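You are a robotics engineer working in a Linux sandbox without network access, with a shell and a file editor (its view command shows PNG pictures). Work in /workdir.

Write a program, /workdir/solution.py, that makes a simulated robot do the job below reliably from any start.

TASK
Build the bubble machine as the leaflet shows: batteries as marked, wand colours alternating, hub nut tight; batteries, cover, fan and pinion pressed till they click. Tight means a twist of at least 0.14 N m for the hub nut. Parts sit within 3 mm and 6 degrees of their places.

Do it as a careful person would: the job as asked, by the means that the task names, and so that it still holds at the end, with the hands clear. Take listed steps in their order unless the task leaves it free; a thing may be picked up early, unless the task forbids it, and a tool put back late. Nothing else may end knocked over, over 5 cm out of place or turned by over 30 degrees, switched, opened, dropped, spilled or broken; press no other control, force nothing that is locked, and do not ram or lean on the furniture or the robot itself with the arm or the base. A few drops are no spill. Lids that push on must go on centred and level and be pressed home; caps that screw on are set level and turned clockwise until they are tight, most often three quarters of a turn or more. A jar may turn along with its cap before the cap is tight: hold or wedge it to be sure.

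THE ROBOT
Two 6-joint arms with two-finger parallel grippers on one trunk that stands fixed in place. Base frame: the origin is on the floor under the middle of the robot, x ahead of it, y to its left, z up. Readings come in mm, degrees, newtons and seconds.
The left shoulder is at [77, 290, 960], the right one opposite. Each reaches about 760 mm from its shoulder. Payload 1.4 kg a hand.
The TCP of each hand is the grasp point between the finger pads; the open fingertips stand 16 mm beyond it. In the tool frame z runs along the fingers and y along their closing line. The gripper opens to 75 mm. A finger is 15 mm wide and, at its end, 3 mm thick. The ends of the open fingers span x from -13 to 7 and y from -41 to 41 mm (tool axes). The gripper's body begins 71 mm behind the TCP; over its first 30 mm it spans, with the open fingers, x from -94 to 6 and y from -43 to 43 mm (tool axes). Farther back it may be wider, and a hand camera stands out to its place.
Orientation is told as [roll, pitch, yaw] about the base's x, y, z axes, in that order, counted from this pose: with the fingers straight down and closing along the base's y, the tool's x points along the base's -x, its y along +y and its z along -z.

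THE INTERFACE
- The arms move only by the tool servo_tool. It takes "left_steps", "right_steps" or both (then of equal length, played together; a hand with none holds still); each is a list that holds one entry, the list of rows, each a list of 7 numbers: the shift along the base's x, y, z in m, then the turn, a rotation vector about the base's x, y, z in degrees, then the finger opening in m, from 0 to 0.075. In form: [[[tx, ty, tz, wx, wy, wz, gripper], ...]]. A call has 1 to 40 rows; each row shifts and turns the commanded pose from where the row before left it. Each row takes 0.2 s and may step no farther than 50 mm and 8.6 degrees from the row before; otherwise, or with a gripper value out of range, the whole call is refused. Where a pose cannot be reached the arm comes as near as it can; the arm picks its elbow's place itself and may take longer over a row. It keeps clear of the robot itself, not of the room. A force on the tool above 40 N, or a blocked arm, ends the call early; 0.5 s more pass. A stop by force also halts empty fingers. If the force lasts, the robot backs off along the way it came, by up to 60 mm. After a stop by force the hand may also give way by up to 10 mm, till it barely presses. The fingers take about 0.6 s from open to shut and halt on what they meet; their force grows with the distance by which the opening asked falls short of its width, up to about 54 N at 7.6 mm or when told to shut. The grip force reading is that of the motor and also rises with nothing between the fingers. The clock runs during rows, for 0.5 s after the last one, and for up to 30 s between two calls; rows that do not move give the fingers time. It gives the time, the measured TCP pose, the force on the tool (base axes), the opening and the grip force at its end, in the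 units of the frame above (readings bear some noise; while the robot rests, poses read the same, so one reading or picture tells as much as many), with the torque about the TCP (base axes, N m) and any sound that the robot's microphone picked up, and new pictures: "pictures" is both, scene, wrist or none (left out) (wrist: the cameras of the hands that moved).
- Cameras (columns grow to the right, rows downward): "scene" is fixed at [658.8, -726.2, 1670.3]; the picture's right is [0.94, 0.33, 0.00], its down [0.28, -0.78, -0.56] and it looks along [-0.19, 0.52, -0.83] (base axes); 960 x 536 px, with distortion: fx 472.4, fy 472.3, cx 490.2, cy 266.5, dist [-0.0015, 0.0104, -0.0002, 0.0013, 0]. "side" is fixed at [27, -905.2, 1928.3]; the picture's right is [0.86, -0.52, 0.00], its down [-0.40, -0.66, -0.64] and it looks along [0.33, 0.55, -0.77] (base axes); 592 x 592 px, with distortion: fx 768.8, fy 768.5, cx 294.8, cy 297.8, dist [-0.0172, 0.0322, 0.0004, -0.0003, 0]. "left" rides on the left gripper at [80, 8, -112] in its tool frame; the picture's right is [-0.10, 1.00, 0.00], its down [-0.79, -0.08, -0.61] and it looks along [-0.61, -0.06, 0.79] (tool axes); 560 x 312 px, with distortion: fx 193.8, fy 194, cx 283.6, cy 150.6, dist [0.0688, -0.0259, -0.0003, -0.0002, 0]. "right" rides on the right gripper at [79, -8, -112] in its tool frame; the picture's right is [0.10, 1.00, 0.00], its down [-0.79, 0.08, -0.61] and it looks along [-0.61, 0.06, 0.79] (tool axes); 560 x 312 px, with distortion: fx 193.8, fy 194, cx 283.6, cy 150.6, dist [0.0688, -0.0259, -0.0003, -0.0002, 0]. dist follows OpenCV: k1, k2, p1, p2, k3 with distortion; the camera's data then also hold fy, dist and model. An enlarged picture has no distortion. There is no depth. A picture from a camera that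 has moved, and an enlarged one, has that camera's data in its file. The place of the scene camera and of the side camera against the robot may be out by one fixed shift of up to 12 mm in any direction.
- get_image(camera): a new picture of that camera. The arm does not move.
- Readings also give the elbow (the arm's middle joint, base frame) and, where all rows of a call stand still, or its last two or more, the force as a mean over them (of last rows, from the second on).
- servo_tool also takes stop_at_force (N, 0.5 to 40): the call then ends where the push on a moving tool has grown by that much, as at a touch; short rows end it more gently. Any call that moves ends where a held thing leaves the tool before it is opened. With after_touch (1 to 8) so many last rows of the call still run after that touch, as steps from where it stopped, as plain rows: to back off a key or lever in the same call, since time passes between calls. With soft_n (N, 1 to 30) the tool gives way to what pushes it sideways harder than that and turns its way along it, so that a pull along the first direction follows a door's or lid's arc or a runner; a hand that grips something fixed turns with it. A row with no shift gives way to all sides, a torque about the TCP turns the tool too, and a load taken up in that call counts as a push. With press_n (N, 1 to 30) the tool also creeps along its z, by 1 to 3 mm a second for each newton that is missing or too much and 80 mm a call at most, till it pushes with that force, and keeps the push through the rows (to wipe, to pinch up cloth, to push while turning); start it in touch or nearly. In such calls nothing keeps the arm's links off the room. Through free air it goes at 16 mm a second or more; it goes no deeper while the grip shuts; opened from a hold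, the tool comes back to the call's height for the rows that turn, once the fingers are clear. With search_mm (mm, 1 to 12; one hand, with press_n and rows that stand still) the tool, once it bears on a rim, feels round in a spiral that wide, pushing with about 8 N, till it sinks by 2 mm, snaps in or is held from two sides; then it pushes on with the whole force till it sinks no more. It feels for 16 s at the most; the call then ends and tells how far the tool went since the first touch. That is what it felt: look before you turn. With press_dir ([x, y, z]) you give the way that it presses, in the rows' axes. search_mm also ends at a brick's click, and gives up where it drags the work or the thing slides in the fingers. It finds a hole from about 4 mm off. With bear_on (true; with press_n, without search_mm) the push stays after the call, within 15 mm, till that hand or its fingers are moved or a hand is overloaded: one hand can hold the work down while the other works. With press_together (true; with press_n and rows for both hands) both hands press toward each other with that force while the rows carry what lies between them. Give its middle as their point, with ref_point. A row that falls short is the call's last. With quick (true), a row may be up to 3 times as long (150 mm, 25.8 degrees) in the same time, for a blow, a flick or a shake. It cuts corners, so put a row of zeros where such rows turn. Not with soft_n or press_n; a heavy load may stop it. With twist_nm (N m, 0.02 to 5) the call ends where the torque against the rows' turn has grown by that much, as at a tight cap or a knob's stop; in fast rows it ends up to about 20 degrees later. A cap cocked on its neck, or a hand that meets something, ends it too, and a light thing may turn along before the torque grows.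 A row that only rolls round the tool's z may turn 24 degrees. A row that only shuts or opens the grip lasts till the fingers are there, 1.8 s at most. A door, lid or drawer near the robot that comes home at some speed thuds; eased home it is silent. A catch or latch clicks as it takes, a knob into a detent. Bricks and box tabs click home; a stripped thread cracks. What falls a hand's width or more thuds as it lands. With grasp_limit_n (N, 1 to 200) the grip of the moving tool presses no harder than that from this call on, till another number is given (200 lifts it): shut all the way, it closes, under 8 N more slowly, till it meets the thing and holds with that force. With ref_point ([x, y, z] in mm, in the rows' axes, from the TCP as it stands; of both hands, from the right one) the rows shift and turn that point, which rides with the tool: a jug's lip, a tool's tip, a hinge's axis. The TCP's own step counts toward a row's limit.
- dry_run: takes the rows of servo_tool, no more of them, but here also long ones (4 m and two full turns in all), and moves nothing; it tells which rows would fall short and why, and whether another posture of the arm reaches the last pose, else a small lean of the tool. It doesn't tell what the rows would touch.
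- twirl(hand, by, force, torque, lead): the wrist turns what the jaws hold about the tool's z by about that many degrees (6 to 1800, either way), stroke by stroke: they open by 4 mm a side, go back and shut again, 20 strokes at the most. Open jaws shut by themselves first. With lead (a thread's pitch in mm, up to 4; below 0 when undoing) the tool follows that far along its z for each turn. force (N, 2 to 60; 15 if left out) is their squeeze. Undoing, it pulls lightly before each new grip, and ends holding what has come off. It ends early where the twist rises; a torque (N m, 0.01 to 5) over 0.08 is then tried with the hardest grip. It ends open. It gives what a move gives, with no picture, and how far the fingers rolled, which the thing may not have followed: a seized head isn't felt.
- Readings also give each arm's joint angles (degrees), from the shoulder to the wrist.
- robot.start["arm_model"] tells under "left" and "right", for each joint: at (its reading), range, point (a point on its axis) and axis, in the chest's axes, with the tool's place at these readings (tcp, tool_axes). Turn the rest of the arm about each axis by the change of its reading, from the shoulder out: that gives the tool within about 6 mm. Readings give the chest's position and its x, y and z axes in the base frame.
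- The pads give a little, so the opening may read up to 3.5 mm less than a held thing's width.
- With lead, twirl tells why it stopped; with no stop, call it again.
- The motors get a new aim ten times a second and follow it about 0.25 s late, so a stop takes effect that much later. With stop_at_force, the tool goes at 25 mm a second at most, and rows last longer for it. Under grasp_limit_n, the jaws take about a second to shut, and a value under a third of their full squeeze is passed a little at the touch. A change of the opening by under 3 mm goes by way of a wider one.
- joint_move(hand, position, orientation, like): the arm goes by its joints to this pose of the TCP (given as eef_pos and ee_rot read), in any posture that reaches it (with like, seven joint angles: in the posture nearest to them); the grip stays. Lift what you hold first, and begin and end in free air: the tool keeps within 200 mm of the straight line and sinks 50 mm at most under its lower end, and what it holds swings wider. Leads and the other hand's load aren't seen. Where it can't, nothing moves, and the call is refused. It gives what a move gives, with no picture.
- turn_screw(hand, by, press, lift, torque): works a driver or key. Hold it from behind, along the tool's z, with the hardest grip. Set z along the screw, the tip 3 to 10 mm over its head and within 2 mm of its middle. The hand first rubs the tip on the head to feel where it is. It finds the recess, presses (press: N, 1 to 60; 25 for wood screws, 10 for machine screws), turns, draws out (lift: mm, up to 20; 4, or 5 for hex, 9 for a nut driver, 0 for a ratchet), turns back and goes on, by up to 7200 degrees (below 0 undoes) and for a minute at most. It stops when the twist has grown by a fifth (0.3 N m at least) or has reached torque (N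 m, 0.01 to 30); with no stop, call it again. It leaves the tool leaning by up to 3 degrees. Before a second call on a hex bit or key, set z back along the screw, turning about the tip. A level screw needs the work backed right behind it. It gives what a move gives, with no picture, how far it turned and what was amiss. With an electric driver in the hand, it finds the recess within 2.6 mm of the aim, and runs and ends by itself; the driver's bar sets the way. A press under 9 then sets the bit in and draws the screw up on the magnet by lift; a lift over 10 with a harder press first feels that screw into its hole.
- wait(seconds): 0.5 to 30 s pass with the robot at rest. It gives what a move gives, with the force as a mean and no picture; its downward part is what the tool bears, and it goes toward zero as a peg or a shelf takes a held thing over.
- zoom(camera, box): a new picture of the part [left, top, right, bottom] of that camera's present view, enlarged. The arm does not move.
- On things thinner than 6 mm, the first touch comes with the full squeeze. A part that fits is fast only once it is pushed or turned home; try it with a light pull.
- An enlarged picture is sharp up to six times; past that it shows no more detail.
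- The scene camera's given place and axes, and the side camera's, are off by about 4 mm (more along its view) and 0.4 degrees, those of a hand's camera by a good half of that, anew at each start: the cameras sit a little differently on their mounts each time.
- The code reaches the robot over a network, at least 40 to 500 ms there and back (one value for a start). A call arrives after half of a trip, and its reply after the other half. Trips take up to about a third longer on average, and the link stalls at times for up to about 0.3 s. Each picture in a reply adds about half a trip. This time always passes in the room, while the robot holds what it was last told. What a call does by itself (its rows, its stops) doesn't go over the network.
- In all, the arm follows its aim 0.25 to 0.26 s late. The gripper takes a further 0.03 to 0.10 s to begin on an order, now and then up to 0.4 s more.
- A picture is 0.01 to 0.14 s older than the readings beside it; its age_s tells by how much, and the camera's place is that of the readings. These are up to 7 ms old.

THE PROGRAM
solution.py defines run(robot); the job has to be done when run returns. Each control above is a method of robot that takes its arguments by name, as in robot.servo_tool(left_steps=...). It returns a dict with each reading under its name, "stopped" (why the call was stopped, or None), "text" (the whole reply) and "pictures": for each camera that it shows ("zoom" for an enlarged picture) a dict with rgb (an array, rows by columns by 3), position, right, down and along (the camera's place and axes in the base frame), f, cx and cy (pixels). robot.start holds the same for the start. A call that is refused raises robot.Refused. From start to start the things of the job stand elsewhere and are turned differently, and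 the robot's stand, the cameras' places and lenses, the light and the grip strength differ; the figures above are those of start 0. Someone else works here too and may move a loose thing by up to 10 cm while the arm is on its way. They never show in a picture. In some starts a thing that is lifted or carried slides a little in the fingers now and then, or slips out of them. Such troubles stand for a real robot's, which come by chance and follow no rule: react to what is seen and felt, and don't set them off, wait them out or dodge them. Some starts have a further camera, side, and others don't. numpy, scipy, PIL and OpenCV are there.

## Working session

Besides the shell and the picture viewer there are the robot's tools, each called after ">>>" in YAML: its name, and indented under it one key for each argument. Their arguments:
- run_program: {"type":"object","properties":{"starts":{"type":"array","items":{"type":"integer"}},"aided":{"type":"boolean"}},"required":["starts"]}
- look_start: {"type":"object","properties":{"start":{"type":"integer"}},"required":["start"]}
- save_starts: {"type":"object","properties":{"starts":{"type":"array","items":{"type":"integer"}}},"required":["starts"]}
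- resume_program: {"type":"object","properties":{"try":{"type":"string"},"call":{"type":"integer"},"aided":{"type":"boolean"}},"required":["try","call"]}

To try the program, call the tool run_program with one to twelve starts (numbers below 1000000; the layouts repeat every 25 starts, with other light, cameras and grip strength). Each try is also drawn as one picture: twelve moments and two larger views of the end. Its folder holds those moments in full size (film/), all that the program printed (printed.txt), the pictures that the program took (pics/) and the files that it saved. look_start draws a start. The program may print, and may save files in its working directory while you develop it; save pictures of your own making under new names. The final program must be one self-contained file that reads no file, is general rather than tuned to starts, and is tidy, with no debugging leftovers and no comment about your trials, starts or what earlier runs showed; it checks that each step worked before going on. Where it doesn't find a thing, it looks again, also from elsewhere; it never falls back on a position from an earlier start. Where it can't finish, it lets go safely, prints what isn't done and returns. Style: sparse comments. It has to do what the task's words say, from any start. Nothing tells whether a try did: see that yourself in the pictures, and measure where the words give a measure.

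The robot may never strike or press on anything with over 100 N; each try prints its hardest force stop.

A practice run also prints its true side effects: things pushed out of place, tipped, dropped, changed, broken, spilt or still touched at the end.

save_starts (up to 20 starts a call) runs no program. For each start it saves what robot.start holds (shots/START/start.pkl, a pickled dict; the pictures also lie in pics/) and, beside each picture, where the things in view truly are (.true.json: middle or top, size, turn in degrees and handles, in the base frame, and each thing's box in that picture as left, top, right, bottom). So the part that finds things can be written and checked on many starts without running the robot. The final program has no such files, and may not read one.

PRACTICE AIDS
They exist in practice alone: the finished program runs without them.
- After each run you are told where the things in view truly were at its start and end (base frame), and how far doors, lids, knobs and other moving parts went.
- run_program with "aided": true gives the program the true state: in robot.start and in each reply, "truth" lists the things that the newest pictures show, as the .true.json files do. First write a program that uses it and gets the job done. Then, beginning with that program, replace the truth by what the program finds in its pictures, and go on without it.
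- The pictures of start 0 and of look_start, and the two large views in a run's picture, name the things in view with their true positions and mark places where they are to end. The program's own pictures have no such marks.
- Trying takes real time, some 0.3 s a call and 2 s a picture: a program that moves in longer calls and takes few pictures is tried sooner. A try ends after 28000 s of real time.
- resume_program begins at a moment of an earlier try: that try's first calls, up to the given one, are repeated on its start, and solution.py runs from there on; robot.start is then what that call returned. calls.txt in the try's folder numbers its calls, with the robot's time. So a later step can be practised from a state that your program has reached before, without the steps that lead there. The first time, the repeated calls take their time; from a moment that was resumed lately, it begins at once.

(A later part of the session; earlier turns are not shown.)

```bash
cd /workdir; cat src/a_geom.py src/b_shape.py src/c_parts.py
```

```text
"""Builds the bubble machine. Lengths are in mm, angles in degrees, poses are 4x4 matrices."""
import collections
import itertools

import cv2
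import numpy as np
from scipy.optimize import linear_sum_assignment
from scipy.spatial.transform import Rotation

TABLE = 740.0
HANDS = ("left", "right")
UP = np.array([0.0, 0.0, 1.0])
norm = np.linalg.norm


# ---------------------------------------------------------------- geometry

def turn(axis, angle):
    a = np.radians(np.asarray(angle, float))
    i, j = (axis + 1) % 3, (axis + 2) % 3
    T = np.zeros(a.shape + (4, 4))
    T[..., axis, axis] = T[..., 3, 3] = 1
    T[..., i, i] = T[..., j, j] = np.cos(a)
    T[..., j, i] = np.sin(a)
    T[..., i, j] = -np.sin(a)
    return T


def rx(angle):
    return turn(0, angle)


def ry(angle):
    return turn(1, angle)


def rz(angle):
    return turn(2, angle)


def shift(x=0.0, y=0.0, z=0.0):
    T = np.eye(4)
    T[:3, 3] = x, y, z
    return T


def inv(T):
    return np.linalg.inv(T)


def pos(T):
    return T[..., :3, 3]


def carry(T, points):
    return np.asarray(points, float) @ T[:3, :3].T + T[:3, 3]


def unit(v):
    return v / np.maximum(norm(v, axis=-1, keepdims=True), 1e-9)


def wrap(angle, period=360.0):
    return (angle + period / 2) % period - period / 2


def heading(v):
    return np.degrees(np.arctan2(v[..., 1], v[..., 0]))


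def yaw_of(T):
    return heading(T[..., :3, 0])


def tilt_of(T):
    return np.degrees(np.arccos(np.clip(T[2, 2], -1, 1)))


def motion(d):
    T = shift(*d[:3])
    T[:3, :3] = Rotation.from_rotvec(d[3:], degrees=True).as_matrix()
    return T


def gap(A, B):
    """The shift and the rotation vector, in base axes, that lead from pose A to pose B."""
    return np.r_[pos(B) - pos(A), Rotation.from_matrix(B[:3, :3] @ A[:3, :3].T).as_rotvec(degrees=True)]


def moved(T, d):
    out = motion(d) @ T
    out[:3, 3] = pos(T) + d[:3]
    return out


def upright(T):
    return shift(*pos(T)) @ rz(yaw_of(T))


# ---------------------------------------------------------------- the arms' kinematics

DOWN = np.diag([-1.0, 1.0, -1.0, 1.0])
SHOULDER = {"left": np.array([60.0, 300.0, 960.0]), "right": np.array([60.0, -300.0, 960.0])}
UPPER, FORE, KINK = 264.0, np.hypot(245, 60), np.degrees(np.arctan2(60, 245))
WRIST = np.array([-44.0, 0.0, -166.3])
LOWEST = np.array([-100, -60, KINK + 3, -87, -87, -117])
HIGHEST = np.array([100, 116, 165, 87, 87, 117])


def forward(hand, q):
    return (shift(*SHOULDER[hand]) @ rz(q[0]) @ shift(20) @ ry(q[1]) @ shift(z=UPPER) @ ry(q[2] - 90)
            @ shift(245, 0, 60) @ ry(q[3] - 90) @ shift(z=-74) @ rx(q[4]) @ rz(q[5]) @ DOWN @ shift(*-WRIST))


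def joints(hand, T):
    """Joint angles for one tool pose or an array of them; out of reach the elbow reads under KINK."""
    w = pos(T) + T[..., :3, :3] @ WRIST - SHOULDER[hand]
    swing = heading(w)
    M = rz(-swing) @ T @ DOWN
    pitch = np.arctan2(M[..., 0, 2], M[..., 2, 2])
    x = np.hypot(w[..., 0], w[..., 1]) - 20 + 74 * np.sin(pitch)
    z = w[..., 2] + 74 * np.cos(pitch)
    d = np.hypot(x, z)
    bend = np.arccos(np.clip((d * d - UPPER ** 2 - FORE ** 2) / (2 * UPPER * FORE), -1, 1))
    raised = np.arccos(np.clip((d * d + UPPER ** 2 - FORE ** 2) / (2 * UPPER * d), -1, 1))
    shoulder = np.degrees(np.arctan2(x, z) - raised)
    elbow = np.degrees(bend) + KINK - np.maximum(d - UPPER - FORE, 0)
    return np.stack([swing, shoulder, elbow, np.degrees(pitch) + 180 - shoulder - elbow,
                     -np.degrees(np.arcsin(np.clip(M[..., 1, 2], -1, 1))),
                     np.degrees(np.arctan2(M[..., 1, 0], M[..., 1, 1]))], -1)


def slack(q):
    """How many degrees the tightest joint is from its end."""
    return np.minimum(q - LOWEST, HIGHEST - q).min(-1)


def tool(point, yaw, lean=0.0, roll=0.0):
    """A tool pose whose fingers lean from straight down toward the heading yaw."""
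    return shift(*point) @ rz(yaw) @ ry(-np.asarray(lean)) @ rx(roll) @ DOWN




PAD = np.array([0.5, 0.0, 10.0])
TIP = np.array([[7.0, 0.0, 16.0], [-4.3, 0.0, 16.0]])


def finger_section(z):
    """The front edge's x and the thickness of a finger at this z of the tool."""
    return (np.interp(z, (-52, -36.8, 2, 16), (-94, -50, -16.9, -4.3)),
            np.interp(z, (-65, -36, -18, -11.6, 16), (28, 17.2, 9.6, 7, 2.6)))


def hand_cloud():
    """Points on the shut hand, each with the side toward which it opens."""
    rows = []
    for z in 16 - 87 * np.linspace(0, 1, 20) ** 1.5:
        front, thick = finger_section(z)
        step = min(2.3 + (16 - z) / 8, 7)
        section = list(itertools.product(np.linspace(front, 7, int((7 - front) / step) + 2), (0, thick)))
        section += [(7, y) for y in np.arange(step, thick, step)]
        rows += [(x, side * y, z, side) for x, y in section for side in (-1, 1)]
    for low, high in (((-94, -48, -101), (6, 48, -71)), ((75, -20, -134), (99, 20, -108)),
                      ((-16, -12, -127), (75, 12, -117)), ((-12, -30, -250), (-10, 30, -101))):
        grid = itertools.product(*(np.linspace(a, b, (b - a) // 8 + 2) for a, b in zip(low, high)))
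        rows += [(x, y, z, 0) for x, y, z in grid if x == high[0] or abs(y) == high[1] or z == high[2]]
    return np.array(rows)


HAND = hand_cloud()
HAND_MARGIN = np.clip(1 + norm(HAND[:, :3] - PAD, axis=1) / 25, 0, 4)


def hand_points(opening):
    return HAND[:, :3] + np.outer(HAND[:, 3], (0, opening / 2, 0))
# ---------------------------------------------------------------- shapes

class Shape:
    """Upright tubes and boxes that hide and collide, with the edges that a picture shows of them."""

    def __init__(self, pitch=1.37):
        self.pitch = pitch
        self.tubes = np.zeros((0, 6))
        self.boxes = np.zeros((0, 2, 3))
        self.creases = np.zeros((0, 6))
        self.rounds = np.zeros((0, 10))

    def _along(self, a, b):
        a, b = np.array(a, float), np.array(b, float)
        n = max(1, int(norm(b - a) / self.pitch + 0.5))
        return np.c_[a + np.outer((np.arange(n) + 0.5) / n, b - a), np.tile(unit(b - a), (n, 1))]

    def line(self, *corners):
        for a, b in zip(corners, corners[1:]):
            self.creases = np.vstack([self.creases, self._along(a, b)])
        return self

    def circle(self, r, z, x=0.0, y=0.0):
        n = int(2 * np.pi * r / self.pitch + 0.5)
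        a = np.arange(n) * 2 * np.pi / n
        rows = np.c_[x + r * np.cos(a), y + r * np.sin(a), np.full(n, z), -np.sin(a), np.cos(a), np.zeros(n)]
        self.creases = np.vstack([self.creases, rows])
        return self

    def rod(self, a, b, r, facing=(0, 0, 0)):
        """The outline of a round bar or, with facing, of a rounded edge."""
        rows = self._along(a, b)
        self.rounds = np.vstack([self.rounds, np.c_[rows, np.tile([r, *facing], (len(rows), 1))]])
        return self

    def solid(self, r, z0, z1, x=0.0, y=0.0, bore=0.0):
        self.tubes = np.vstack([self.tubes, [x, y, r, bore, z0, z1]])
        return self

    def tube(self, r, z0, z1, x=0.0, y=0.0, bore=0.0):
        self.solid(r, z0, z1, x, y, bore).rod((x, y, z0), (x, y, z1), r)
        for radius, z in itertools.product((r, bore) if bore else (r,), (z0, z1)):
            self.circle(radius, z, x, y)
        return self

    def box(self, low, high, rounded=0.0):
        ends = np.array([low, high], float)
        inward = np.array([[1.0], [-1.0]])
        self.boxes = np.concatenate([self.boxes, [ends + 0.3 * rounded * inward]])
        ends = ends + rounded * inward
        for k, i, j in itertools.product(range(3), (0, 1), (0, 1)):
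            corner = np.roll([0, i, j], k)
            a = ends[corner, range(3)]
            b = np.where(np.arange(3) == k, ends[1], a)
            if rounded:
                self.rod(a, b, rounded, np.roll([0, 2 * i - 1, 2 * j - 1], k))
            else:
                self.line(a, b)
        return self

    def edges(self, eye):
        centre, along, r, facing = np.split(self.rounds, [3, 6, 7], 1)
        sight = eye - centre
        sight -= along * (sight * along).sum(1, keepdims=True)
        near = np.minimum(r / np.maximum(norm(sight, axis=1, keepdims=True), 1e-6), 1)
        rows = [self.creases]
        for side in (1, -1):
            out = unit(sight) * near + side * np.cross(along, unit(sight)) * np.sqrt(1 - near ** 2)
            shown = ~facing.any(1) | ((out * facing).sum(1) >= 1)
            rows.append(np.c_[centre + r * out, along][shown])
        rows = np.vstack(rows)
        return rows[:, :3], rows[:, 3:]

    def hides(self, points, eye, grow=-0.12):
        ray = eye - points
        ray[np.abs(ray) < 1e-6] = 1e-6
        hidden = np.zeros(len(points), bool)
        for low, high in self.boxes:
            a, b = (low - grow - points) / ray, (high + grow - points) / ray
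            hidden |= np.maximum(np.minimum(a, b).max(1), 0) < np.minimum(np.maximum(a, b).min(1), 1)
        flat = (ray[:, :2] ** 2).sum(1)
        for x, y, r, bore, z0, z1 in self.tubes:
            offset = points[:, :2] - (x, y)
            middle = -(offset * ray[:, :2]).sum(1) / flat
            miss = (offset ** 2).sum(1) - middle ** 2 * flat
            half = np.sqrt(np.maximum((r + grow) ** 2 - miss, 0) / flat)
            hollow = np.sqrt(np.maximum(max(bore - grow, 0) ** 2 * (bore > 0) - miss, 0) / flat)
            a, b = (z0 - grow - points[:, 2]) / ray[:, 2], (z1 + grow - points[:, 2]) / ray[:, 2]
            enter = np.maximum(np.maximum(np.minimum(a, b), middle - half), 0)
            leave = np.minimum(np.minimum(np.maximum(a, b), middle + half), 1)
            hidden |= (enter < leave) & ((enter < middle - hollow) | (leave > middle + hollow))
        return hidden

    def distance(self, points):
        best = np.full(points.shape[:-1], 1e3)
        for low, high in self.boxes:
            d = np.maximum(low - points, points - high)
            best = np.minimum(best, norm(np.maximum(d, 0), axis=-1) + np.minimum(d.max(-1), 0))
        for x, y, r, bore, z0, z1 in self.tubes:
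            out = np.hypot(points[..., 0] - x, points[..., 1] - y)
            a = np.maximum(out - r, bore - out) if bore else out - r
            b = np.maximum(z0 - points[..., 2], points[..., 2] - z1)
            best = np.minimum(best, np.hypot(np.maximum(a, 0), np.maximum(b, 0)) + np.minimum(np.maximum(a, b), 0))
        return best


# ---------------------------------------------------------------- the kit

DECK = 19.0


def base_shape():
    s = Shape().box((-62, -102, -16), (76, 168, 0), 4.0)
    s.tube(27.5, 0, 6, 0, 62, 24.5).tube(30, 0, 6, 0, -62, 27.1).tube(15.5, 0, 9, 0, -62, 12.5)
    s.tube(17.5, 0, 9, 49.45, 25.2, 14.5)
    s.tube(10, 0, 26).tube(4, 26, 82.5).tube(7, 0, 26, 43).tube(3, 26, 45.2, 43)
    for side in (-1, 1):
        s.box((-23, 126.75 + side * 27.55, 0), (23, 129.25 + side * 27.55, 15.3))
        s.box((side * 13 - 3.1, 101.7, 0), (side * 13 + 3.1, 154.3, 0.6))
        for x, y in itertools.product((side * 4, side * 22), (109, 147)):
            s.box((x - 1.2, y - 1.9, 0), (x + 1.2, y + 1.9, 8.6))
    for y, across, along in ((149.4, 1.05, 5.5), (106.7, 1.05, 5.5), (106.7, 5.5, 1.05)):
        s.line(*[(-37 + i * across, y + j * along, 0) for i, j in ((-1, -1), (1, -1), (1, 1), (-1, 1), (-1, -1))])
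    return s


def motor_shape(r, body):
    s = Shape(0.8).tube(r, 0.6, 2.5).tube(r - 0.3, 2.5, body - 0.7).solid(r - 1, 0, body).circle(r - 1, body)
    return s.tube(4, body, body + 2).tube(1.6, body + 2, body + 11.6).circle(1.3, body + 12)


def gear_shapes(teeth, hub, height, bore):
    pitch = teeth / 2
    detail = Shape(0.5).solid(pitch - 0.7, 0, 6).tube(hub, 6, height, bore=bore)
    tooth = [(pitch - 1.2, -1.03), (pitch + 0.85, -0.62), (pitch + 0.85, 0.62), (pitch - 1.2, 1.03)]
    for k in range(teeth):
        detail.line(*carry(rz(k * 360 / teeth), [(x, y, 6) for x, y in tooth]))
    return Shape().tube(pitch + 0.2, 0, 6).tube(hub, 6, height, bore=bore), detail


def duct_shape():
    s = Shape().tube(26.5, 1.2, 49.2).solid(25.5, 0, 50).circle(26, 50).circle(23.3, 50)
    for r in (6, 12, 18):
        s.circle(r - 0.9, 50).circle(r + 0.9, 50)
    return s


def wand_shapes():
    shapes = [Shape(0.8).box((-6, -6, 1), (6, 6, 16)).box((6, -2.5, 1), (26.4, 2.5, 15)).solid(15, 1, 3.5, 41, 0, 12)
              .circle(12, 1, 41).circle(12, 3.5, 41) for _ in range(2)]
    return shapes[0].circle(15.3, 3.5, 41), shapes[1]


def hub_shape():
    s = Shape().tube(38.5, 0, 10)
    half = [(37.8, 3.2), (27.6, 3.2), (27.6, 6.7), (14.5, 6.7)]
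    for k in range(6):
        s.line(*carry(rz(60 * k), [(x, y, 10) for x, y in half] + [(x, -y, 10) for x, y in half[::-1]]))
        s.line(*carry(rz(60 * k), [(4.4, -2.55, 10), (4.4, 2.55, 10)]))
    return s


def finger_shape():
    s = Shape(0.6)
    corners = [(7, 17.17, -36), (7, 9.58, -18), (7, 6.97, -11.65), (6.5, 2.55, 15), (6, 0.1, 16), (-4.3, 0, 16),
               (-16.9, 0, 2), (-50, 1.95, -36.8)]
    for side in (-1, 1):
        s.line(*[(x, side * (37.5 + y), z) for x, y, z in corners])
    return s


Grip = collections.namedtuple("Grip", "tool width room cost")


def grips(width, heights, x=0.0, across=0.0, leans=(-35, 60), room=5.0, cost=0.0):
    """Tool poses on an upright part, with the fingertips down to these heights; the first is the best."""
    found = []
    for height, yaw, lean in itertools.product(heights, (across, across + 180), range(leans[0], leans[1] + 1, 5)):
        T = tool((x, 0, 0), yaw, lean) @ shift(*-PAD)
        T = shift(z=height - carry(T, TIP)[:, 2].min()) @ T
        found.append(Grip(T, width, room, cost + 0.25 * abs(height - heights[0])))
    return found


class Kind:
    """A sort of part. It looks the same after a turn of period degrees about its z (0: after any turn).

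    Shapes are the outline from afar and from near; entry is how far above its seat it can first touch.
    """

    def __init__(self, name, shapes, colours, holds=(), entry=0.0, period=0, rests=(np.eye(4),), clicks=False, teeth=0):
        self.shape, self.detail = shapes if isinstance(shapes, tuple) else (shapes, shapes)
        self.name, self.colours, self.entry, self.period = name, colours, entry, period
        self.rests, self.clicks, self.teeth = rests, clicks, teeth
        self.grips = [grip._replace(tool=inv(rests[0]) @ grip.tool) for grip in holds]
        self.turns = rz(np.arange(0, 360, period or 10))
        self.points = self.shape.edges(np.array([300.0, 200.0, 100.0]))[0][::3]
        self.middle = (self.points.min(0) + self.points.max(0)) / 2
        self.radius = norm(self.points - self.middle, axis=1).max()

    def nearest(self, T, other):
        """Of the poses that look like T, the one turned most like other."""
        M = inv(T) @ other
        angle = np.degrees(np.arctan2(M[1, 0] - M[0, 1], M[0, 0] + M[1, 1]))
        return T @ rz(angle - wrap(angle, self.period) if self.period else angle)

    def yaws(self, rest, step):
        """The headings in which a part that rests so looks different."""
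        return np.arange(0, 360 if abs(rest[2, 2]) < 0.99 else max(self.period, 1), step)


def lying(r):
    return shift(z=r) @ ry(90)


FINGERS = finger_shape()
WAND_GRIPS = grips(5, (6.5, 8.5), 17) + grips(12, (7.5, 9), cost=0.5) + grips(32.4, (7.5, 9), 10.2, 90, cost=1.5)
BASE = Kind("base", base_shape(), ["plain"], period=360, rests=[shift(z=DECK)])
BATTERY = Kind("battery", Shape(0.8).tube(7.1, -24.2, 24.2).circle(7.1, 9.6).tube(2.3, 24.7, 25.8),
               ["navy", "copper", "orange"], grips(14, (2.5, 3.5)), 15, rests=[lying(7)], clicks=True)
COVER = Kind("cover", Shape().box((-32.4, -26.9, 0), (32.4, 26.9, 25), 3.2), ["purple"],
             grips(54, (9,)) + grips(65, (9,), across=90, cost=0.5), 16, 180, clicks=True)
GEAR_MOTOR = Kind("gear motor", motor_shape(14, 24), ["plain"], grips(28, (11.5, 14, 17)), 9)
FAN_MOTOR = Kind("fan motor", motor_shape(12, 22), ["plain"], grips(24, (11.5, 14)), 9)
PINION = Kind("pinion", gear_shapes(18, 6.5, 16, 0), ["plain"], grips(13, (8, 10)), 10, clicks=True, teeth=18)
FAN = Kind("fan", Shape().tube(22, 0.3, 12, bore=20.1).solid(20, 0, 10).circle(5, 14), ["red"], grips(44, (3, 5)), 10,
           clicks=True)
CUP = Kind("wick holder", Shape().tube(24, 1.3, 30, bore=21.3).solid(22, 0, 3).tube(13.65, 3, 14.8, bore=11.55),
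           ["teal"], grips(48, (14, 20)), 6)
DUCT = Kind("fan duct", duct_shape(), ["blue"], grips(53, (30, 38)), 38)
LARGE_GEAR = Kind("large gear", gear_shapes(52, 11, 26, 4.3), ["orange", "copper"], grips(22, (11, 15)), 58, teeth=52)
SMALL_GEAR = Kind("small gear", gear_shapes(34, 8, 18, 3.15), ["green"], grips(16, (8.5, 11)), 20, teeth=34)
WICK = Kind("foam wick", Shape(0.8).tube(11, 1.5, 44.5).solid(9.5, 0, 46).circle(9.5, 46), ["plain"],
            grips(22, (31, 35)), 12)
HUB = Kind("wand hub", hub_shape(), ["purple"], grips(29, (6,), across=90, leans=(20, 55), room=4), 32, 60)
PINK = Kind("pink wand", wand_shapes(), ["pink"], WAND_GRIPS, 6, 360)
YELLOW = Kind("yellow wand", wand_shapes(), ["yellow"], WAND_GRIPS, 6, 360)
NUT = Kind("hub nut", Shape().tube(25, 0, 2).solid(14, 2, 17).circle(13.5, 18), ["green"], grips(29, (7, 9)), 12)
KINDS = [BATTERY, COVER, GEAR_MOTOR, FAN_MOTOR, PINION, FAN, CUP, DUCT, LARGE_GEAR, SMALL_GEAR, WICK, HUB, PINK,
         YELLOW, NUT]

# The leaflet's order: each part, what it goes on and its pose on that.
STEPS = [*[(BATTERY, BASE, shift(x, 128, 7.6) @ rz(-90) @ ry(90)) for x in (13, -13)],
         (COVER, BASE, shift(0, 128) @ rz(90)), (GEAR_MOTOR, BASE, shift(49.45, 25.2)), (FAN_MOTOR, BASE, shift(0, -62)),
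         (PINION, GEAR_MOTOR, shift(z=26)), (FAN, FAN_MOTOR, shift(z=24)), (CUP, BASE, shift(0, 62)),
         (DUCT, BASE, shift(0, -62)), (LARGE_GEAR, BASE, shift(z=26)), (SMALL_GEAR, BASE, shift(43, 0, 26)),
         (WICK, CUP, shift(z=3)), (HUB, BASE, shift(z=52) @ rz(90)),
         *[((PINK, YELLOW)[k % 2], HUB, rz(60 * k) @ shift(21, 0, 4)) for k in (5, 4, 0, 3, 1, 2)],
         (NUT, BASE, shift(z=72))]
```

```bash
cd /workdir; cat src/d_vision.py src/e_find.py
```

```text
# ---------------------------------------------------------------- pictures

class View:
    """A picture with its camera's pose T, whose height is in doubt by some mm; blind marks the robot's pixels."""

    def __init__(self, picture):
        self.rgb = np.ascontiguousarray(picture["rgb"])
        self.size = np.array(self.rgb.shape[1::-1])
        self.f = np.array([picture["f"], picture.get("fy", picture["f"])], float)
        self.c = np.array([picture["cx"], picture["cy"]], float) - 0.5
        self.dist = np.array(picture.get("dist", np.zeros(5)), float)
        self.T = shift(*picture["position"])
        axes = np.array([picture["right"], picture["down"], picture["along"]], float).T
        self.T[:3, :3] = Rotation.from_matrix(axes).as_matrix()
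        self.blind = np.zeros(self.rgb.shape[:2], np.uint8)
        self.doubt = 0.0
        self._tensor = None

    def project(self, points):
        local = carry(inv(self.T), points)
        depth = np.maximum(local[..., 2], 1.0)
        x, y = local[..., 0] / depth, local[..., 1] / depth
        k1, k2, p1, p2, _ = self.dist
        r2 = np.minimum(x * x + y * y, 3.0)
        gain = 1 + k1 * r2 + k2 * r2 * r2
        return np.stack([x * gain + 2 * p1 * x * y + p2 * (r2 + 2 * x * x),
                         y * gain + 2 * p2 * x * y + p1 * (r2 + 2 * y * y)], -1) * self.f + self.c

    def on_plane(self, pixels, z):
        K = np.array([[self.f[0], 0, self.c[0]], [0, self.f[1], self.c[1]], [0, 0, 1]])
        flat = cv2.undistortPoints(np.array(pixels, float).reshape(-1, 1, 2), K, self.dist)[:, 0]
        rays = np.c_[flat, np.ones(len(flat))] @ self.T[:3, :3].T
        return pos(self.T) + rays * ((z - self.T[2, 3]) / np.minimum(rays[:, 2], -1e-3))[:, None]

    def scale(self, points):
        """Pixels per mm at these points."""
        return self.f[0] / np.maximum((points - pos(self.T)) @ self.T[:3, 2], 20.0)

    def shows(self, pixels, border=3):
        inside = ((pixels >= border) & (pixels <= self.size - 1 - border)).all(-1)
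        at = np.clip(pixels + 0.5, 0, self.size - 1).astype(int)
        return inside & (self.blind[at[..., 1], at[..., 0]] == 0)

    def cover(self, corners):
        cv2.fillConvexPoly(self.blind, cv2.convexHull(np.round(self.project(corners)).astype(np.int32)), 1)

    def box(self, points, border):
        """The part of the picture to enlarge so as to show these points with a border in mm."""
        pixels = np.clip(self.project(points), 0, self.size)
        low, high = pixels.min(0), pixels.max(0)
        share = ((high - low + 2 * border * self.scale(points).mean()) / self.size).max()
        size = self.size * np.clip(share, 1 / 6, 0.95)
        corner = np.clip((low + high - size) / 2, 0, self.size - size)
        return [int(n) for n in np.round(np.r_[corner, corner + size])]

    def tensor(self):
        """Products of the colour gradients, in units of the picture's grain."""
        if self._tensor is None:
            mix = np.float32([[0.3, 0.5, 0.2], [0.9, -0.9, 0], [-0.35, -0.35, 0.7]])
            image = cv2.transform(np.sqrt(cv2.GaussianBlur(self.rgb.astype(np.float32), (0, 0), 0.9) + 25), mix)
            gx, gy = cv2.Scharr(image, -1, 1, 0, scale=1 / 32), cv2.Scharr(image, -1, 0, 1, scale=1 / 32)
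            tensor = np.dstack([(gx * gx).sum(2), (gx * gy).sum(2), (gy * gy).sum(2)])
            self._tensor = tensor / np.float32(np.percentile((tensor[..., 0] + tensor[..., 2])[::3, ::3], 40) + 4e-4)
        return self._tensor


def response(tensor, nx, ny):
    """How clearly, from 0 to 1, an edge runs across the normal (nx, ny), and its raw strength."""
    across = tensor[..., 0] * nx * nx + 2 * tensor[..., 1] * nx * ny + tensor[..., 2] * ny * ny
    along = tensor[..., 0] + tensor[..., 2] - across
    return across / (across + 8 * along + 9), np.sqrt(np.maximum(across, 0))


def outline(view, bodies, blockers=(), spacing=2.5, clip=True):
    """Points and tangents of the edges of bodies, pairs of a shape and its pose, that the view shows."""
    eye = pos(view.T)
    points, tangents = [], []
    for shape, T in bodies:
        p, t = shape.edges(carry(inv(T), eye))
        p, t = carry(T, p), t @ T[:3, :3].T
        pixels = view.project(p)
        length = np.minimum(norm(view.project(p + t * shape.pitch) - pixels, axis=1) / spacing, 1)
        keep = (np.diff(np.floor(np.cumsum(length)), prepend=0) > 0) & ((p - eye) @ view.T[:3, 2] > 25)
        if clip:
            keep &= view.shows(pixels)
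        points.append(p[keep])
        tangents.append(t[keep])
    points, tangents = np.vstack(points), np.vstack(tangents)
    for group, grow in ((bodies, -0.12), (blockers, 1.0)):
        for shape, T in group:
            back = inv(T)
            keep = ~shape.hides(carry(back, points), carry(back, eye), grow)
            points, tangents = points[keep], tangents[keep]
    return points, tangents


def trace(view, points, tangents):
    pixels = view.project(points)
    along = unit(view.project(points + 0.2 * tangents) - pixels)
    return pixels, np.c_[-along[:, 1], along[:, 0]]


def nearest_edges(tensor, pixels, normals, width):
    """For each pixel, the offset along its normal to the likeliest edge and how clear that edge is."""
    reach = int(np.clip(2.2 * width.max() + 1.5, 3, 30))
    steps = np.arange(-reach, reach + 1)
    at = (pixels[:, None] + steps[:, None] * normals[:, None]).astype(np.float32)
    along = (normals[:, None, ::-1] * [1, -1]).astype(np.float32)
    profile = sum(cv2.remap(tensor, at + k * along, None, cv2.INTER_LINEAR) for k in (-1, 0, 1)) / 3
    clear, strength = response(profile, normals[:, :1], normals[:, 1:])
    before, here, after = strength[:, :-2], strength[:, 1:-1], strength[:, 2:]
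    offset = steps[1:-1] + np.clip(0.5 * (after - before) / np.maximum(2 * here - before - after, 1e-6), -0.5, 0.5)
    clear = clear[:, 1:-1] * (here >= before) * (here > after)
    best = (clear * here ** 0.25 * np.exp(-0.5 * (offset / width[:, None]) ** 2)).argmax(1)
    rows = np.arange(len(pixels))
    return offset[rows, best], clear[rows, best]


class Fit:
    """Moves rigid bodies onto the edges in pictures; sigma tells how freely, in the axes of frame."""

    def __init__(self, views, bodies, frame, sigma, blockers=(), tensors=None):
        self.views, self.bodies, self.frame, self.blockers = views, bodies, frame, blockers
        self.tensors = tensors or [view.tensor() for view in views]
        self.prior = np.diag(1 / np.maximum(np.array(sigma, float), 1e-3) ** 2)
        self.d = np.zeros(6)
        self.information = self.prior
        self.score, self.count = 0.0, 0

    def change(self, d=None):
        return self.frame @ motion(self.d if d is None else d) @ inv(self.frame)

    def placed(self, d=None):
        change = self.change(d)
        return [(shape, change @ T) for shape, T in self.bodies]

    def _slopes(self, view, points, pixels, normals):
        axes = self.frame[:3, :3].T
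        pull = np.stack([((view.project(points + 0.05 * e) - pixels) * normals).sum(1) for e in np.eye(3)], 1) / 0.05
        lever = points - carry(self.frame, self.d[:3])
        return np.c_[pull @ axes.T, np.radians(np.cross(lever, pull) @ axes.T)]

    def _solve(self, slopes, offsets, weights):
        self.information = self.prior + slopes.T @ (slopes * weights[:, None])
        self.d = self.d + np.linalg.solve(self.information, slopes.T @ (offsets * weights) - self.prior @ self.d)

    def refine(self, widths=(2.0, 1.3, 0.8, 0.5, 0.35)):
        """Widths, in mm, narrow the band in which edges are looked for."""
        for width in widths:
            back = inv(self.change())
            outlines = [outline(view, self.placed(), self.blockers) for view in self.views]
            for _ in range(2):
                step, rows = self.change() @ back, []
                for view, tensor, (points, tangents) in zip(self.views, self.tensors, outlines):
                    if len(points) < 4:
                        continue
                    points = carry(step, points)
                    pixels, normals = trace(view, points, tangents @ step[:3, :3].T)
                    scale = view.scale(points)
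                    band = np.hypot(width * scale, 0.7)
                    offsets, clear = nearest_edges(tensor, pixels, normals, band)
                    match = clear * np.exp(-0.5 * (offsets / band) ** 2)
                    weights = match / (6 * (0.3 ** 2 + (0.15 * scale) ** 2))
                    rows.append(np.c_[self._slopes(view, points, pixels, normals), offsets, weights, match])
                if not rows:
                    self.score, self.count = 0.0, 0
                    return self
                rows = np.vstack(rows)
                self._solve(rows[:, :6], rows[:, 6], rows[:, 7])
                self.score, self.count = rows[:, 8].sum() / (len(rows) + 8), len(rows)
        return self

    def search(self, radius, starts=(np.zeros(6),), keep=3, cell=1.0, widths=(1.3, 0.8, 0.5, 0.35)):
        """Slides each start over radius pixels of the first view, on cells of that many pixels."""
        view = self.views[0]
        traces = []
        for d in starts:
            points, tangents = outline(view, self.placed(d), self.blockers, spacing=2.5 * cell, clip=False)
            pixels, normals = trace(view, points, tangents)
            near = ((pixels > -0.3 * radius) & (pixels < view.size + 0.3 * radius)).all(1)
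            thin = np.flatnonzero(near)[::1 + near.sum() // 350]
            if len(thin) > 8:
                traces.append((np.array(d, float), points[thin], pixels[thin], normals[thin]))
        if not traces:
            return self
        reach = int(radius / cell) + 1
        everywhere = np.vstack([t[2] for t in traces])
        corner = everywhere.min(0) - (reach + 2) * cell
        size = ((everywhere.max(0) - corner) / cell).astype(int) + reach + 4
        tensor = cv2.GaussianBlur(self.tensors[0] * (view.blind == 0)[..., None], (0, 0), 0.5 * cell)
        tensor = cv2.warpAffine(tensor, np.c_[np.eye(2) * cell, corner], tuple(int(n) for n in size),
                                flags=cv2.INTER_LINEAR | cv2.WARP_INVERSE_MAP)
        maps = [response(tensor, float(np.cos(a)), float(np.sin(a)))[0] for a in np.arange(12) * np.pi / 12]
        peaks = []
        for d, points, pixels, normals in traces:
            total = np.zeros((2 * reach + 1,) * 2, np.float32)
            bins = np.round(heading(normals) / 15).astype(int) % 12
            for k, (u, v) in zip(bins, np.round((pixels - corner) / cell).astype(int)):
                total += maps[k][v - reach:v + reach + 1, u - reach:u + reach + 1]
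            for _ in range(keep):
                _, top, _, at = cv2.minMaxLoc(total)
                peaks.append((top / len(bins), d, points, pixels + (np.array(at) - reach) * cell, normals))
                cv2.circle(total, at, 3, 0, -1)
        results = []
        for _, d, points, goal, normals in sorted(peaks, key=lambda peak: -peak[0])[:keep]:
            self.d = d
            home = carry(inv(self.change()), points)
            for _ in range(3):
                points = carry(self.change(), home)
                pixels = view.project(points)
                self._solve(self._slopes(view, points, pixels, normals), ((goal - pixels) * normals).sum(1),
                            np.full(len(points), 4 / (cell ** 2 * len(points))))
            self.refine(widths)
            unlikely = 0.002 * self.d @ self.prior @ self.d
            results.append((self.score - unlikely, self.score, self.count, self.d, self.information))
        _, self.score, self.count, self.d, self.information = max(results, key=lambda result: result[0])
        return self




# ---------------------------------------------------------------- finding parts

# Blueness and greenness, as logarithms of ratios of the colour channels.
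COLOURS = {"table": (0.15, 0.17), "plain": (0.05, -0.01), "yellow": (-1.05, 0.4), "orange": (-1.2, 0.02),
           "copper": (-0.7, 0.11), "red": (-1.0, -0.38), "pink": (-0.25, -0.35), "purple": (0.42, -0.4),
           "navy": (0.9, -0.14), "blue": (1.1, 0.08), "teal": (1.0, 0.46), "green": (0.27, 0.52)}


def colour_shares(rgb):
    """For each named colour, how likely each pixel is to show it."""
    r, g, b = cv2.split(np.log(cv2.GaussianBlur(rgb.astype(np.float32), (0, 0), 0.7) + 12))
    blueness, greenness = b - r, g - (r + b) / 2
    shares = {}
    for name, centre in COLOURS.items():
        spread = np.diag([0.15, 0.04]) ** 2 + (name != "table") * 0.07 * np.outer(centre, centre)
        (uu, uv), (_, vv) = inv(spread).tolist()
        u, v = blueness - centre[0], greenness - centre[1]
        miss = uu * u * u + 2 * uv * u * v + vv * v * v
        shares[name] = (1 + miss / 10) ** -6 / float(np.sqrt(np.linalg.det(spread)))
    total = sum(shares.values())
    return {name: share / total for name, share in shares.items()}


class Thing:
    def __init__(self, kind, T, score=1.0):
        self.kind, self.T, self.score = kind, T, score

    @property
    def body(self):
        return self.kind.shape, self.T

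    @property
    def middle(self):
        return carry(self.T, self.kind.middle)


def silhouette(view, thing, grow=0.0):
    """The pixels, as indices into the picture, that a thing covers."""
    box = view.project(carry(thing.T, thing.kind.points))
    pad = (grow + 6) * view.scale(thing.middle) + 2
    low = np.clip(box.min(0) - pad, 0, view.size).astype(int)
    high = np.clip(box.max(0) + pad, 0, view.size).astype(int)
    mask = np.zeros(view.blind.shape, bool)
    if (high > low).all():
        rows, columns = np.mgrid[low[1]:high[1], low[0]:high[0]]
        back = inv(thing.T)
        behind = carry(back, view.on_plane(np.c_[columns.ravel(), rows.ravel()], TABLE - 30))
        mask[rows, columns] = thing.kind.shape.hides(behind, carry(back, pos(view.T)), grow).reshape(rows.shape)
    return mask


def in_view(view, thing, others):
    """The share of a thing that a view shows."""
    points, eye = carry(thing.T, thing.kind.points[::3]), pos(view.T)
    seen = view.shows(view.project(points)) & ((points - eye) @ view.T[:3, 2] > 25)
    for other in others:
        if other is not thing and seen.any():
            seen &= ~other.kind.shape.hides(carry(inv(other.T), points), carry(inv(other.T), eye))
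    return seen.mean()


def likeness(view, shares, free, thing):
    """How well a thing's silhouette is filled with its colours and set off from what lies round it."""
    blur = 1 / view.scale(thing.middle)
    inside = silhouette(view, thing) & free
    around = silhouette(view, thing, 5 + 2 * blur) & ~silhouette(view, thing, 2 + blur) & free
    if inside.sum() < 12 or around.sum() < 12:
        return 0.0
    filled = sum(shares[name][inside] for name in thing.kind.colours).mean()
    spilt = sum(shares[name][around] for name in {"plain", *thing.kind.colours}).mean()
    return float(np.sqrt(filled) * (1 - spilt) ** 2)


def right_way_round(view, thing):
    """Turns a battery so that its plus end is the less blue one."""
    if thing.kind is BATTERY:
        ends = view.project(carry(thing.T, [(0, 0, 17), (0, 0, -17)]))
        plus, minus = (np.log(cv2.getRectSubPix(view.rgb, (7, 7), tuple(end)).mean((0, 1)) + 12) for end in ends)
        if plus[2] - plus[0] > minus[2] - minus[0]:
            thing.T = moved(thing.T, np.array([0, 0, 0, 0, 0, 180]))
    return thing


def spot(view, kinds, known=(), near=None, toppled=False):
    """The things of these kinds that lie on the table in a view; near is a point and a distance from it."""
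    shares = colour_shares(view.rgb)
    free = view.blind == 0
    for thing in known:
        free &= ~silhouette(view, thing, 3.0)
    found = []
    for kind in kinds:
        mask = ((sum(shares[name] for name in kind.colours) > 0.4) & free).astype(np.uint8)
        _, _, stats, centres = cv2.connectedComponentsWithStats(cv2.morphologyEx(mask, cv2.MORPH_CLOSE, np.ones((3, 3))))
        for area, centre in zip(stats[1:, 4], centres[1:]):
            for rest in kind.rests if toppled else kind.rests[:1]:
                middle = carry(rest, kind.middle)
                at = view.on_plane(centre, TABLE + middle[2])[0]
                size = kind.radius * view.scale(at)
                within = norm(at[:2] - near[0][:2]) < near[1] if near else 120 < at[0] < 900 and abs(at[1]) < 850
                if not within or not max(0.2 * size ** 2, 12) < area < 5 * size ** 2:
                    continue
                yaws = kind.yaws(rest, 12)
                sigma = [25, 25, view.doubt, 0.3, 0.3, 1e3 if len(yaws) > 1 else 0]
                cell = max(1.0, size / 22)
                fit = Fit([view], [(kind.shape, shift(*(at - middle)) @ rest)], shift(*at), sigma,
                          [thing.body for thing in known])
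                fit.search(0.6 * size, [np.r_[np.zeros(5), yaw] for yaw in yaws], min(len(yaws), 2), cell,
                           (0.06 * kind.radius, 1.2, 0.6))
                thing = right_way_round(view, Thing(kind, fit.placed()[0][1]))
                thing.score = fit.score * likeness(view, shares, free, thing) * in_view(view, thing, ()) ** 3
                found.append(thing)
    return distinct(thing for thing in found if thing.score > 0.1)


def distinct(things):
    kept = []
    for thing in sorted(things, key=lambda thing: -thing.score):
        if all(norm((thing.middle - other.middle)[:2]) > 0.5 * (thing.kind.radius + other.kind.radius) for other in kept):
            kept.append(thing)
    return kept
```

```bash
cd /workdir; cat src/f_arm.py src/g_plan.py
```

```text
# ---------------------------------------------------------------- an arm

class Setback(Exception):
    """A step went wrong and may be tried again."""


class Arm:
    """Drives one arm by its joints, making up for friction, and learns where its tool truly is."""

    STIFFNESS = np.array([1.5, 1.5, 1.5, 0.21, 0.21, 0.21])  # N m per degree
    PLAY = 0.14  # backlash of the first joint, either way

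    def __init__(self, robot, hand):
        self.robot, self.hand = robot, hand
        self.command = self.read_pose(robot.start)
        self.q = joints(hand, self.command)
        # How far each joint's aim runs ahead of it, backward and forward.
        self.trail = np.array([[-0.25, -0.9, -0.7, -0.42, -0.33, -0.26], [0.25, 0.78, 0.45, 0.35, 0.33, 0.26]])
        # Six joint offsets, a shift of the whole arm and the wrist's sag.
        self.flaws = np.zeros(10)
        self.doubt = np.diag(np.array([0.5, 0.5, 0.5, 4, 3, 4, 25, 25, 10, 0.7]) ** 2)
        self.told_mount = inv(self.command) @ View(robot.start["pictures"][hand]).T
        self.mount = self.told_mount
        self.nudge = np.eye(4)
        self.opening = 75.0
        self.load = None
        self.heard = ""
        self.note(robot.start)

    def read_pose(self, reply):
        T = shift(*reply[self.hand + "_eef_pos"])
        T[:3, :3] = Rotation.from_euler("xyz", reply[self.hand + "_ee_rot"], degrees=True).as_matrix()
        return T @ DOWN

    def note(self, reply):
        self.motors = joints(self.hand, self.read_pose(reply))
        self.q = np.r_[np.clip(self.q[0], self.motors[0] - self.PLAY, self.motors[0] + self.PLAY), self.motors[1:]]
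        self.heard += "".join(line for line in reply["text"].splitlines() if line.startswith("heard"))
        self.width = reply[self.hand + "_width"]
        self.force = np.array(reply.get(self.hand + "_mean force", reply[self.hand + "_ft_force"]), float)
        self.moment = np.array(reply[self.hand + "_moment"], float)

    def offsets(self, q, flaws):
        return flaws[:6] + np.multiply.outer(np.sin(np.radians(q[..., 1:4].sum(-1))), (0, 0, 0, flaws[9], 0, 0))

    def pose(self, q=None, flaws=None):
        q, flaws = self.q if q is None else q, self.flaws if flaws is None else flaws
        return self.nudge @ shift(*flaws[6:9]) @ forward(self.hand, q + self.offsets(q, flaws))

    def solve(self, T):
        q = joints(self.hand, shift(*-self.flaws[6:9]) @ inv(self.nudge) @ T)
        return q - self.offsets(q - self.flaws[:6], self.flaws)

    def jacobian(self, q, point):
        T = self.pose(q) @ shift(*point)
        return np.array([gap(T, self.pose(q + 0.01 * e) @ shift(*point)) for e in np.eye(6)]).T / 0.01

    def learn(self, T, covariance):
        """Corrects the flaws by a measured pose of the tool."""
        self.nudge = np.eye(4)
        now = self.pose()
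        slopes = np.array([gap(now, self.pose(flaws=self.flaws + 0.01 * e)) for e in np.eye(10)]).T / 0.01
        noise = covariance + np.diag([1.2, 1.2, 1.2, 0.25, 0.25, 0.2]) ** 2
        gain = self.doubt @ slopes.T @ inv(slopes @ self.doubt @ slopes.T + noise)
        self.flaws = self.flaws + gain @ gap(now, T)
        self.doubt = self.doubt - gain @ slopes @ self.doubt

    def assume(self, T):
        """Takes a measured pose for true, as long as the tool stays about here."""
        self.nudge = T @ inv(self.pose()) @ self.nudge

    def held(self):
        return Thing(self.load.kind, self.pose() @ self.load.T)

    def bones(self, q=None):
        """Points along the middle of the arm's links, of the hand and of its camera."""
        q = self.q if q is None else q
        shoulder = shift(*SHOULDER[self.hand] + self.flaws[6:9]) @ rz(q[0])
        elbow = shoulder @ shift(20) @ ry(q[1]) @ shift(z=UPPER)
        hand = carry(self.pose(q), [WRIST, (75, 0, -120), (-65, 0, -90), (0, 0, -20)])
        chain = np.array([pos(shoulder), pos(elbow), pos(elbow @ ry(q[2] - 90) @ shift(245, 0, 60)), *hand])
        return np.linspace(chain[:-1], chain[1:], 5, axis=1)

    def facing(self, point, yaw, lean, distance):
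        """The tool's pose in which its camera looks straight at a point."""
        T = tool(point, yaw, lean)
        return shift(*point - carry(T @ self.mount, (0, 0, distance))) @ T

    def within_reach(self, T):
        """The pose itself or, where the arm cannot take it, one nearer and steeper at the same height."""
        for _ in range(60):
            q = self.solve(T)
            swing = rz(q[0])[:3, :3]
            if q[2] < LOWEST[2] + 3:
                T = moved(T, np.r_[-4 * swing[:, 0], 0, 0, 0])
            elif q[3] > HIGHEST[3] - 1.5:
                T = moved(T, np.r_[0, 0, 0, 1.5 * swing[:, 1]])
            else:
                break
        return T

    def drive(self, aims, rest=0, **options):
        """Plays these joint aims, then rows that stand still. The robot takes rows to 0.1 mm and 0.01 degrees."""
        rows = []
        for aim in aims:
            goal = forward(self.hand, np.clip(aim, LOWEST, HIGHEST))
            step = gap(self.command, goal)
            for n in range(int(max(norm(step[:3]) / 48, norm(step[3:]) / 8.3)) + 1, 0, -1):
                step = gap(self.command, goal) / n
                rows.append(np.r_[step[:3].round(1), step[3:].round(2)])
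                self.command = moved(self.command, rows[-1])
        rows = [[*(row[:3] / 1000).tolist(), *row[3:].tolist(), float(self.opening) / 1000]
                for row in rows + [np.zeros(6)] * rest]
        for first in range(0, len(rows), 40):
            reply = self.robot.servo_tool(**{self.hand + "_steps": [rows[first:first + 40]]}, **options)
            self.note(reply)
            if reply["stopped"]:
                self.command = self.read_pose(reply)
                raise Setback(reply["stopped"])

    def follow(self, path, push=None, rest=0):
        """Moves through joint angles, each led by its friction; push adds torques toward the end."""
        aims, way, before = [], np.zeros(6), self.q
        for k, q in enumerate(path):
            q = q + (0 if push is None else push / self.STIFFNESS * (k + 1) / len(path))
            way = np.clip(way + (q - before) / 0.04, -1, 1)
            aims.append(q + self.trail.mean(0) + way * ((self.trail[1] - self.trail[0]) / 2 + self.PLAY * np.eye(6)[0]))
            before = q
        self.drive(aims, rest)
        if push is None and norm(self.force) < 2.5:
            for j in np.flatnonzero(abs(way) == 1):
                side = int(way[j] > 0)
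                self.trail[side, j] += 0.25 * np.clip(aims[-1][j] - self.motors[j] - self.trail[side, j], -0.4, 0.4)

    def line(self, start, end, pace):
        step = gap(start, end)
        n = int(max(norm(step[:3]) / pace, norm(step[3:]) / 5)) + 1
        return [self.solve(self.within_reach(moved(start, step * (k + 1) / n))) for k in range(n)]

    def glide(self, path):
        """The same way, cut into rows that start and end gently."""
        poses = [self.pose(q) for q in path]
        steps = np.array([gap(a, b) for a, b in zip(poses, poses[1:])])
        rows = np.r_[0, np.cumsum(np.maximum(norm(steps[:, :3], axis=1) / 30, norm(steps[:, 3:], axis=1) / 5))]
        marks = rows[-1] * np.sin(np.linspace(0, np.pi / 2, int(rows[-1] + min(rows[-1], 2)) + 2)[1:]) ** 2
        return list(np.array([np.interp(marks, rows, angles) for angles in np.transpose(path)]).T)

    def go(self, T, point=PAD, pace=12.0, rest=0):
        """Moves straight. The wrist sticks over small angles, so there the big joints alone place the point."""
        path = np.array(self.line(self.pose(), T, pace))
        wanted = carry(self.pose(path[-1]), point)
        goal = np.where(abs(path[-1] - self.q) < (0, 0, 0, 0.4, 0.4, 0.4), self.q, path[-1])
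        goal[:3] += np.linalg.solve(self.jacobian(goal, point)[:3, :3], wanted - carry(self.pose(goal), point))
        if abs(goal - path[-1]).max() < 1:
            path += np.outer(np.arange(1, len(path) + 1) / len(path), goal - path[-1])
        self.follow(path, rest=rest)

    def push(self, point, force, twist=0.0):
        """Presses a point of the tool down with a force in N, and twists about the vertical by N m."""
        slopes = self.jacobian(self.q, point)
        self.follow([self.q] * 2, np.degrees(-force * slopes[2]) / 1000 + twist * slopes[5], 2)

    def grip(self, opening, **options):
        self.opening = float(np.clip(opening, 0, 75))
        self.drive([], 2, **options)

    def look(self, points=None, border=6.0):
        """A picture from the hand's camera, enlarged round these points if any."""
        if points is None:
            picture = self.robot.get_image(camera=self.hand)["pictures"][self.hand]
        else:
            wide = View(self.robot.start["pictures"][self.hand])
            wide.T = self.pose() @ self.mount
            picture = self.robot.zoom(camera=self.hand, box=wide.box(points, border))["pictures"]["zoom"]
        view = View(picture)
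        view.T, view.doubt = self.pose() @ self.mount, 2.5
        self.mask_hand(view)
        return view

    def mask_hand(self, view):
        levels = (16.5, 2, -11.6, -18, -36, -52, -71)
        for side, pair in itertools.product((-1, 1), zip(levels, levels[1:])):
            view.cover(carry(self.pose(), [(x, side * (self.width / 2 + y), z) for z in pair
                                           for x in (finger_section(z)[0], 7) for y in (0.7, finger_section(z)[1] + 0.5)]))
        view.cover(carry(self.pose(), list(itertools.product((-94, 7), (-62, 62), (-68, -110)))))

    def mask_arm(self, view):
        ball = 55 * unit(np.array(list(itertools.product((-1, 0, 1), repeat=3))))
        for bone in self.bones():
            view.cover(np.vstack([bone[0] + ball, bone[-1] + ball]))

    def find_fingers(self):
        """Measures where the camera sits on the hand, from the open fingers' outline."""
        views = [self.look(carry(self.pose(), [(0, side * 42, 16), (0, side * 42, -25)])) for side in (-1, 1)]
        views.insert(0, self.look())
        for view in views:
            view.T, view.blind[:] = self.told_mount, 0
        fit = Fit(views, [(FINGERS, np.eye(4))], self.told_mount, [2, 2, 3, 0.2, 0.2, 0.2])
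        fit.search(14, [np.array([0, 0, z, 0, 0, 0]) for z in range(-9, 10, 3)])
        if fit.score > 0.4:
            self.mount = inv(fit.change()) @ self.told_mount
        return fit.score > 0.4


# ---------------------------------------------------------------- planning grasps

def clearance(points, things):
    """Each point's distance from the table and from these things."""
    room = points[:, 2] - TABLE
    for thing in things:
        near = norm(points - thing.middle, axis=1) < thing.kind.radius + 25
        if near.any():
            room[near] = np.minimum(room[near], thing.kind.shape.distance(carry(inv(thing.T), points[near])))
    return room


class Station:
    """A pose of a part, with the cost of each way in which each arm can hold it there and lift it by rise."""

    def __init__(self, kind, T, arms, things, rise=15.0, seat=False):
        self.kind, self.T, self.things, self.seat = kind, T, things, seat
        self.tools = T @ kind.turns[:, None] @ np.array([grip.tool for grip in kind.grips])
        steep = (self.tools[..., 2, 2] < -0.45) & (abs(self.tools[..., 2, 1]) < 0.36)
        tools = self.tools[steep]
        lean = np.degrees(np.arcsin(-tools[:, 2, 0]))
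        self.costs = {}
        self.checked = np.zeros(steep.shape, bool)
        for arm in arms:
            q = arm.solve(tools)
            spare = np.minimum(slack(q), slack(arm.solve(shift(z=rise) @ tools)))
            cost = ((lean - 10) / 22) ** 2 + (q[:, 5] / 80) ** 2 + 25 * tools[:, 2, 1] ** 2 + 10 / np.maximum(spare, 1)
            cost += ((60 if seat else 35) / np.maximum(q[:, 2] - KINK, 12)) ** 2
            self.costs[arm] = np.full(steep.shape, np.inf)
            self.costs[arm][steep] = np.where(spare > 2.5, cost, np.inf)

    def check(self, arm, index):
        """Makes sure that the cheapest turn of a grip leaves the hand clear; tells whether that was known."""
        known = True
        while True:
            turn = self.costs[arm][:, index].argmin()
            if self.checked[turn, index] or np.isinf(self.costs[arm][turn, index]):
                return known
            grip = self.kind.grips[index]
            points = carry(self.tools[turn, index], hand_points(grip.width + (3.5 if self.seat else 2 * grip.room)))
            margins = (clearance(points, self.things) / HAND_MARGIN).min()
            for costs in self.costs.values():
                costs[turn, index] += np.inf if margins < 0.7 else 3 * max(1.8 - margins, 0) ** 2
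            self.checked[turn, index], known = True, False

    def tool(self, arm, index):
        return self.tools[self.costs[arm][:, index].argmin(), index]


Move = collections.namedtuple("Move", "arm grip take give station cost")


def route(kind, stations, arms):
    """The cheapest chain of moves from the first station to the last; empty if there is none."""
    own = np.array([grip.cost for grip in kind.grips]) + 5
    while True:
        best = np.array([[station.costs[arm].min(0) for arm in arms] for station in stations])
        total, came = np.r_[0.0, np.full(len(stations) - 1, np.inf)], {}
        for _ in range(4):
            leaving = total[:, None, None] + best
            arriving = (leaving.min(0) + own + best).reshape(len(stations), -1)
            for b in np.flatnonzero(arriving.min(1) < total):
                side, index = divmod(arriving[b].argmin(), len(own))
                total[b], came[b] = arriving[b].min(), (leaving[:, side, index].argmin(), arms[side], index)
        moves, known, b = [], True, len(stations) - 1
        while b in came:
            a, arm, index = came[b]
            known &= stations[a].check(arm, index) & stations[b].check(arm, index)
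            moves.insert(0, Move(arm, kind.grips[index], stations[a].tool(arm, index), stations[b].tool(arm, index),
                                 stations[b], total[b]))
            b = a
        if known:
            return moves


def free_places(area, things, radius):
    """Roomy places on the table: some that both arms reach and some near each."""
    low, high = area.min(0), area.max(0)
    grid = np.array([(x, y, TABLE + 8) for x in np.arange(low[0], high[0], 12) for y in np.arange(low[1], high[1], 12)
                     if cv2.pointPolygonTest(area, (float(x), float(y)), False) >= 0])
    room = np.min([thing.kind.shape.distance(carry(inv(thing.T), grid)) for thing in things], 0) - radius
    reach = [norm((grid - SHOULDER[hand])[:, :2], axis=1) for hand in HANDS]
    places = []
    for distance in (np.maximum(*reach), np.maximum(*reach), *reach):
        merit = np.minimum(room, 35) - abs(distance - 430) / 5 - 1e3 * (room < 8)
        for place in places:
            merit -= 1e3 * (norm(grid[:, :2] - place, axis=1) < 50)
        if merit.max() > -500:
            places.append(grid[merit.argmax(), :2])
    return places


def plan(thing, seat, arms, things, area):
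    """How to bring a thing to its seat: in one move, or by way of the table, where it is gripped anew."""
    kind = thing.kind
    ends = [Station(kind, thing.T, arms, things), Station(kind, seat, arms, things, kind.entry + 14, True)]
    moves = route(kind, ends, arms)
    if moves and moves[-1].cost < 16:
        return moves
    stops = [Station(kind, shift(*place, TABLE) @ rz(yaw) @ shift(*-carry(rest, kind.middle)[:2]) @ rest, arms, things)
             for place in free_places(area, things, kind.radius) for rest in kind.rests
             if rest is kind.rests[0] or rest[2, :3] @ thing.T[2, :3] > 0.9 for yaw in kind.yaws(rest, 30)]
    return route(kind, [ends[0], *stops, ends[1]], arms)
```

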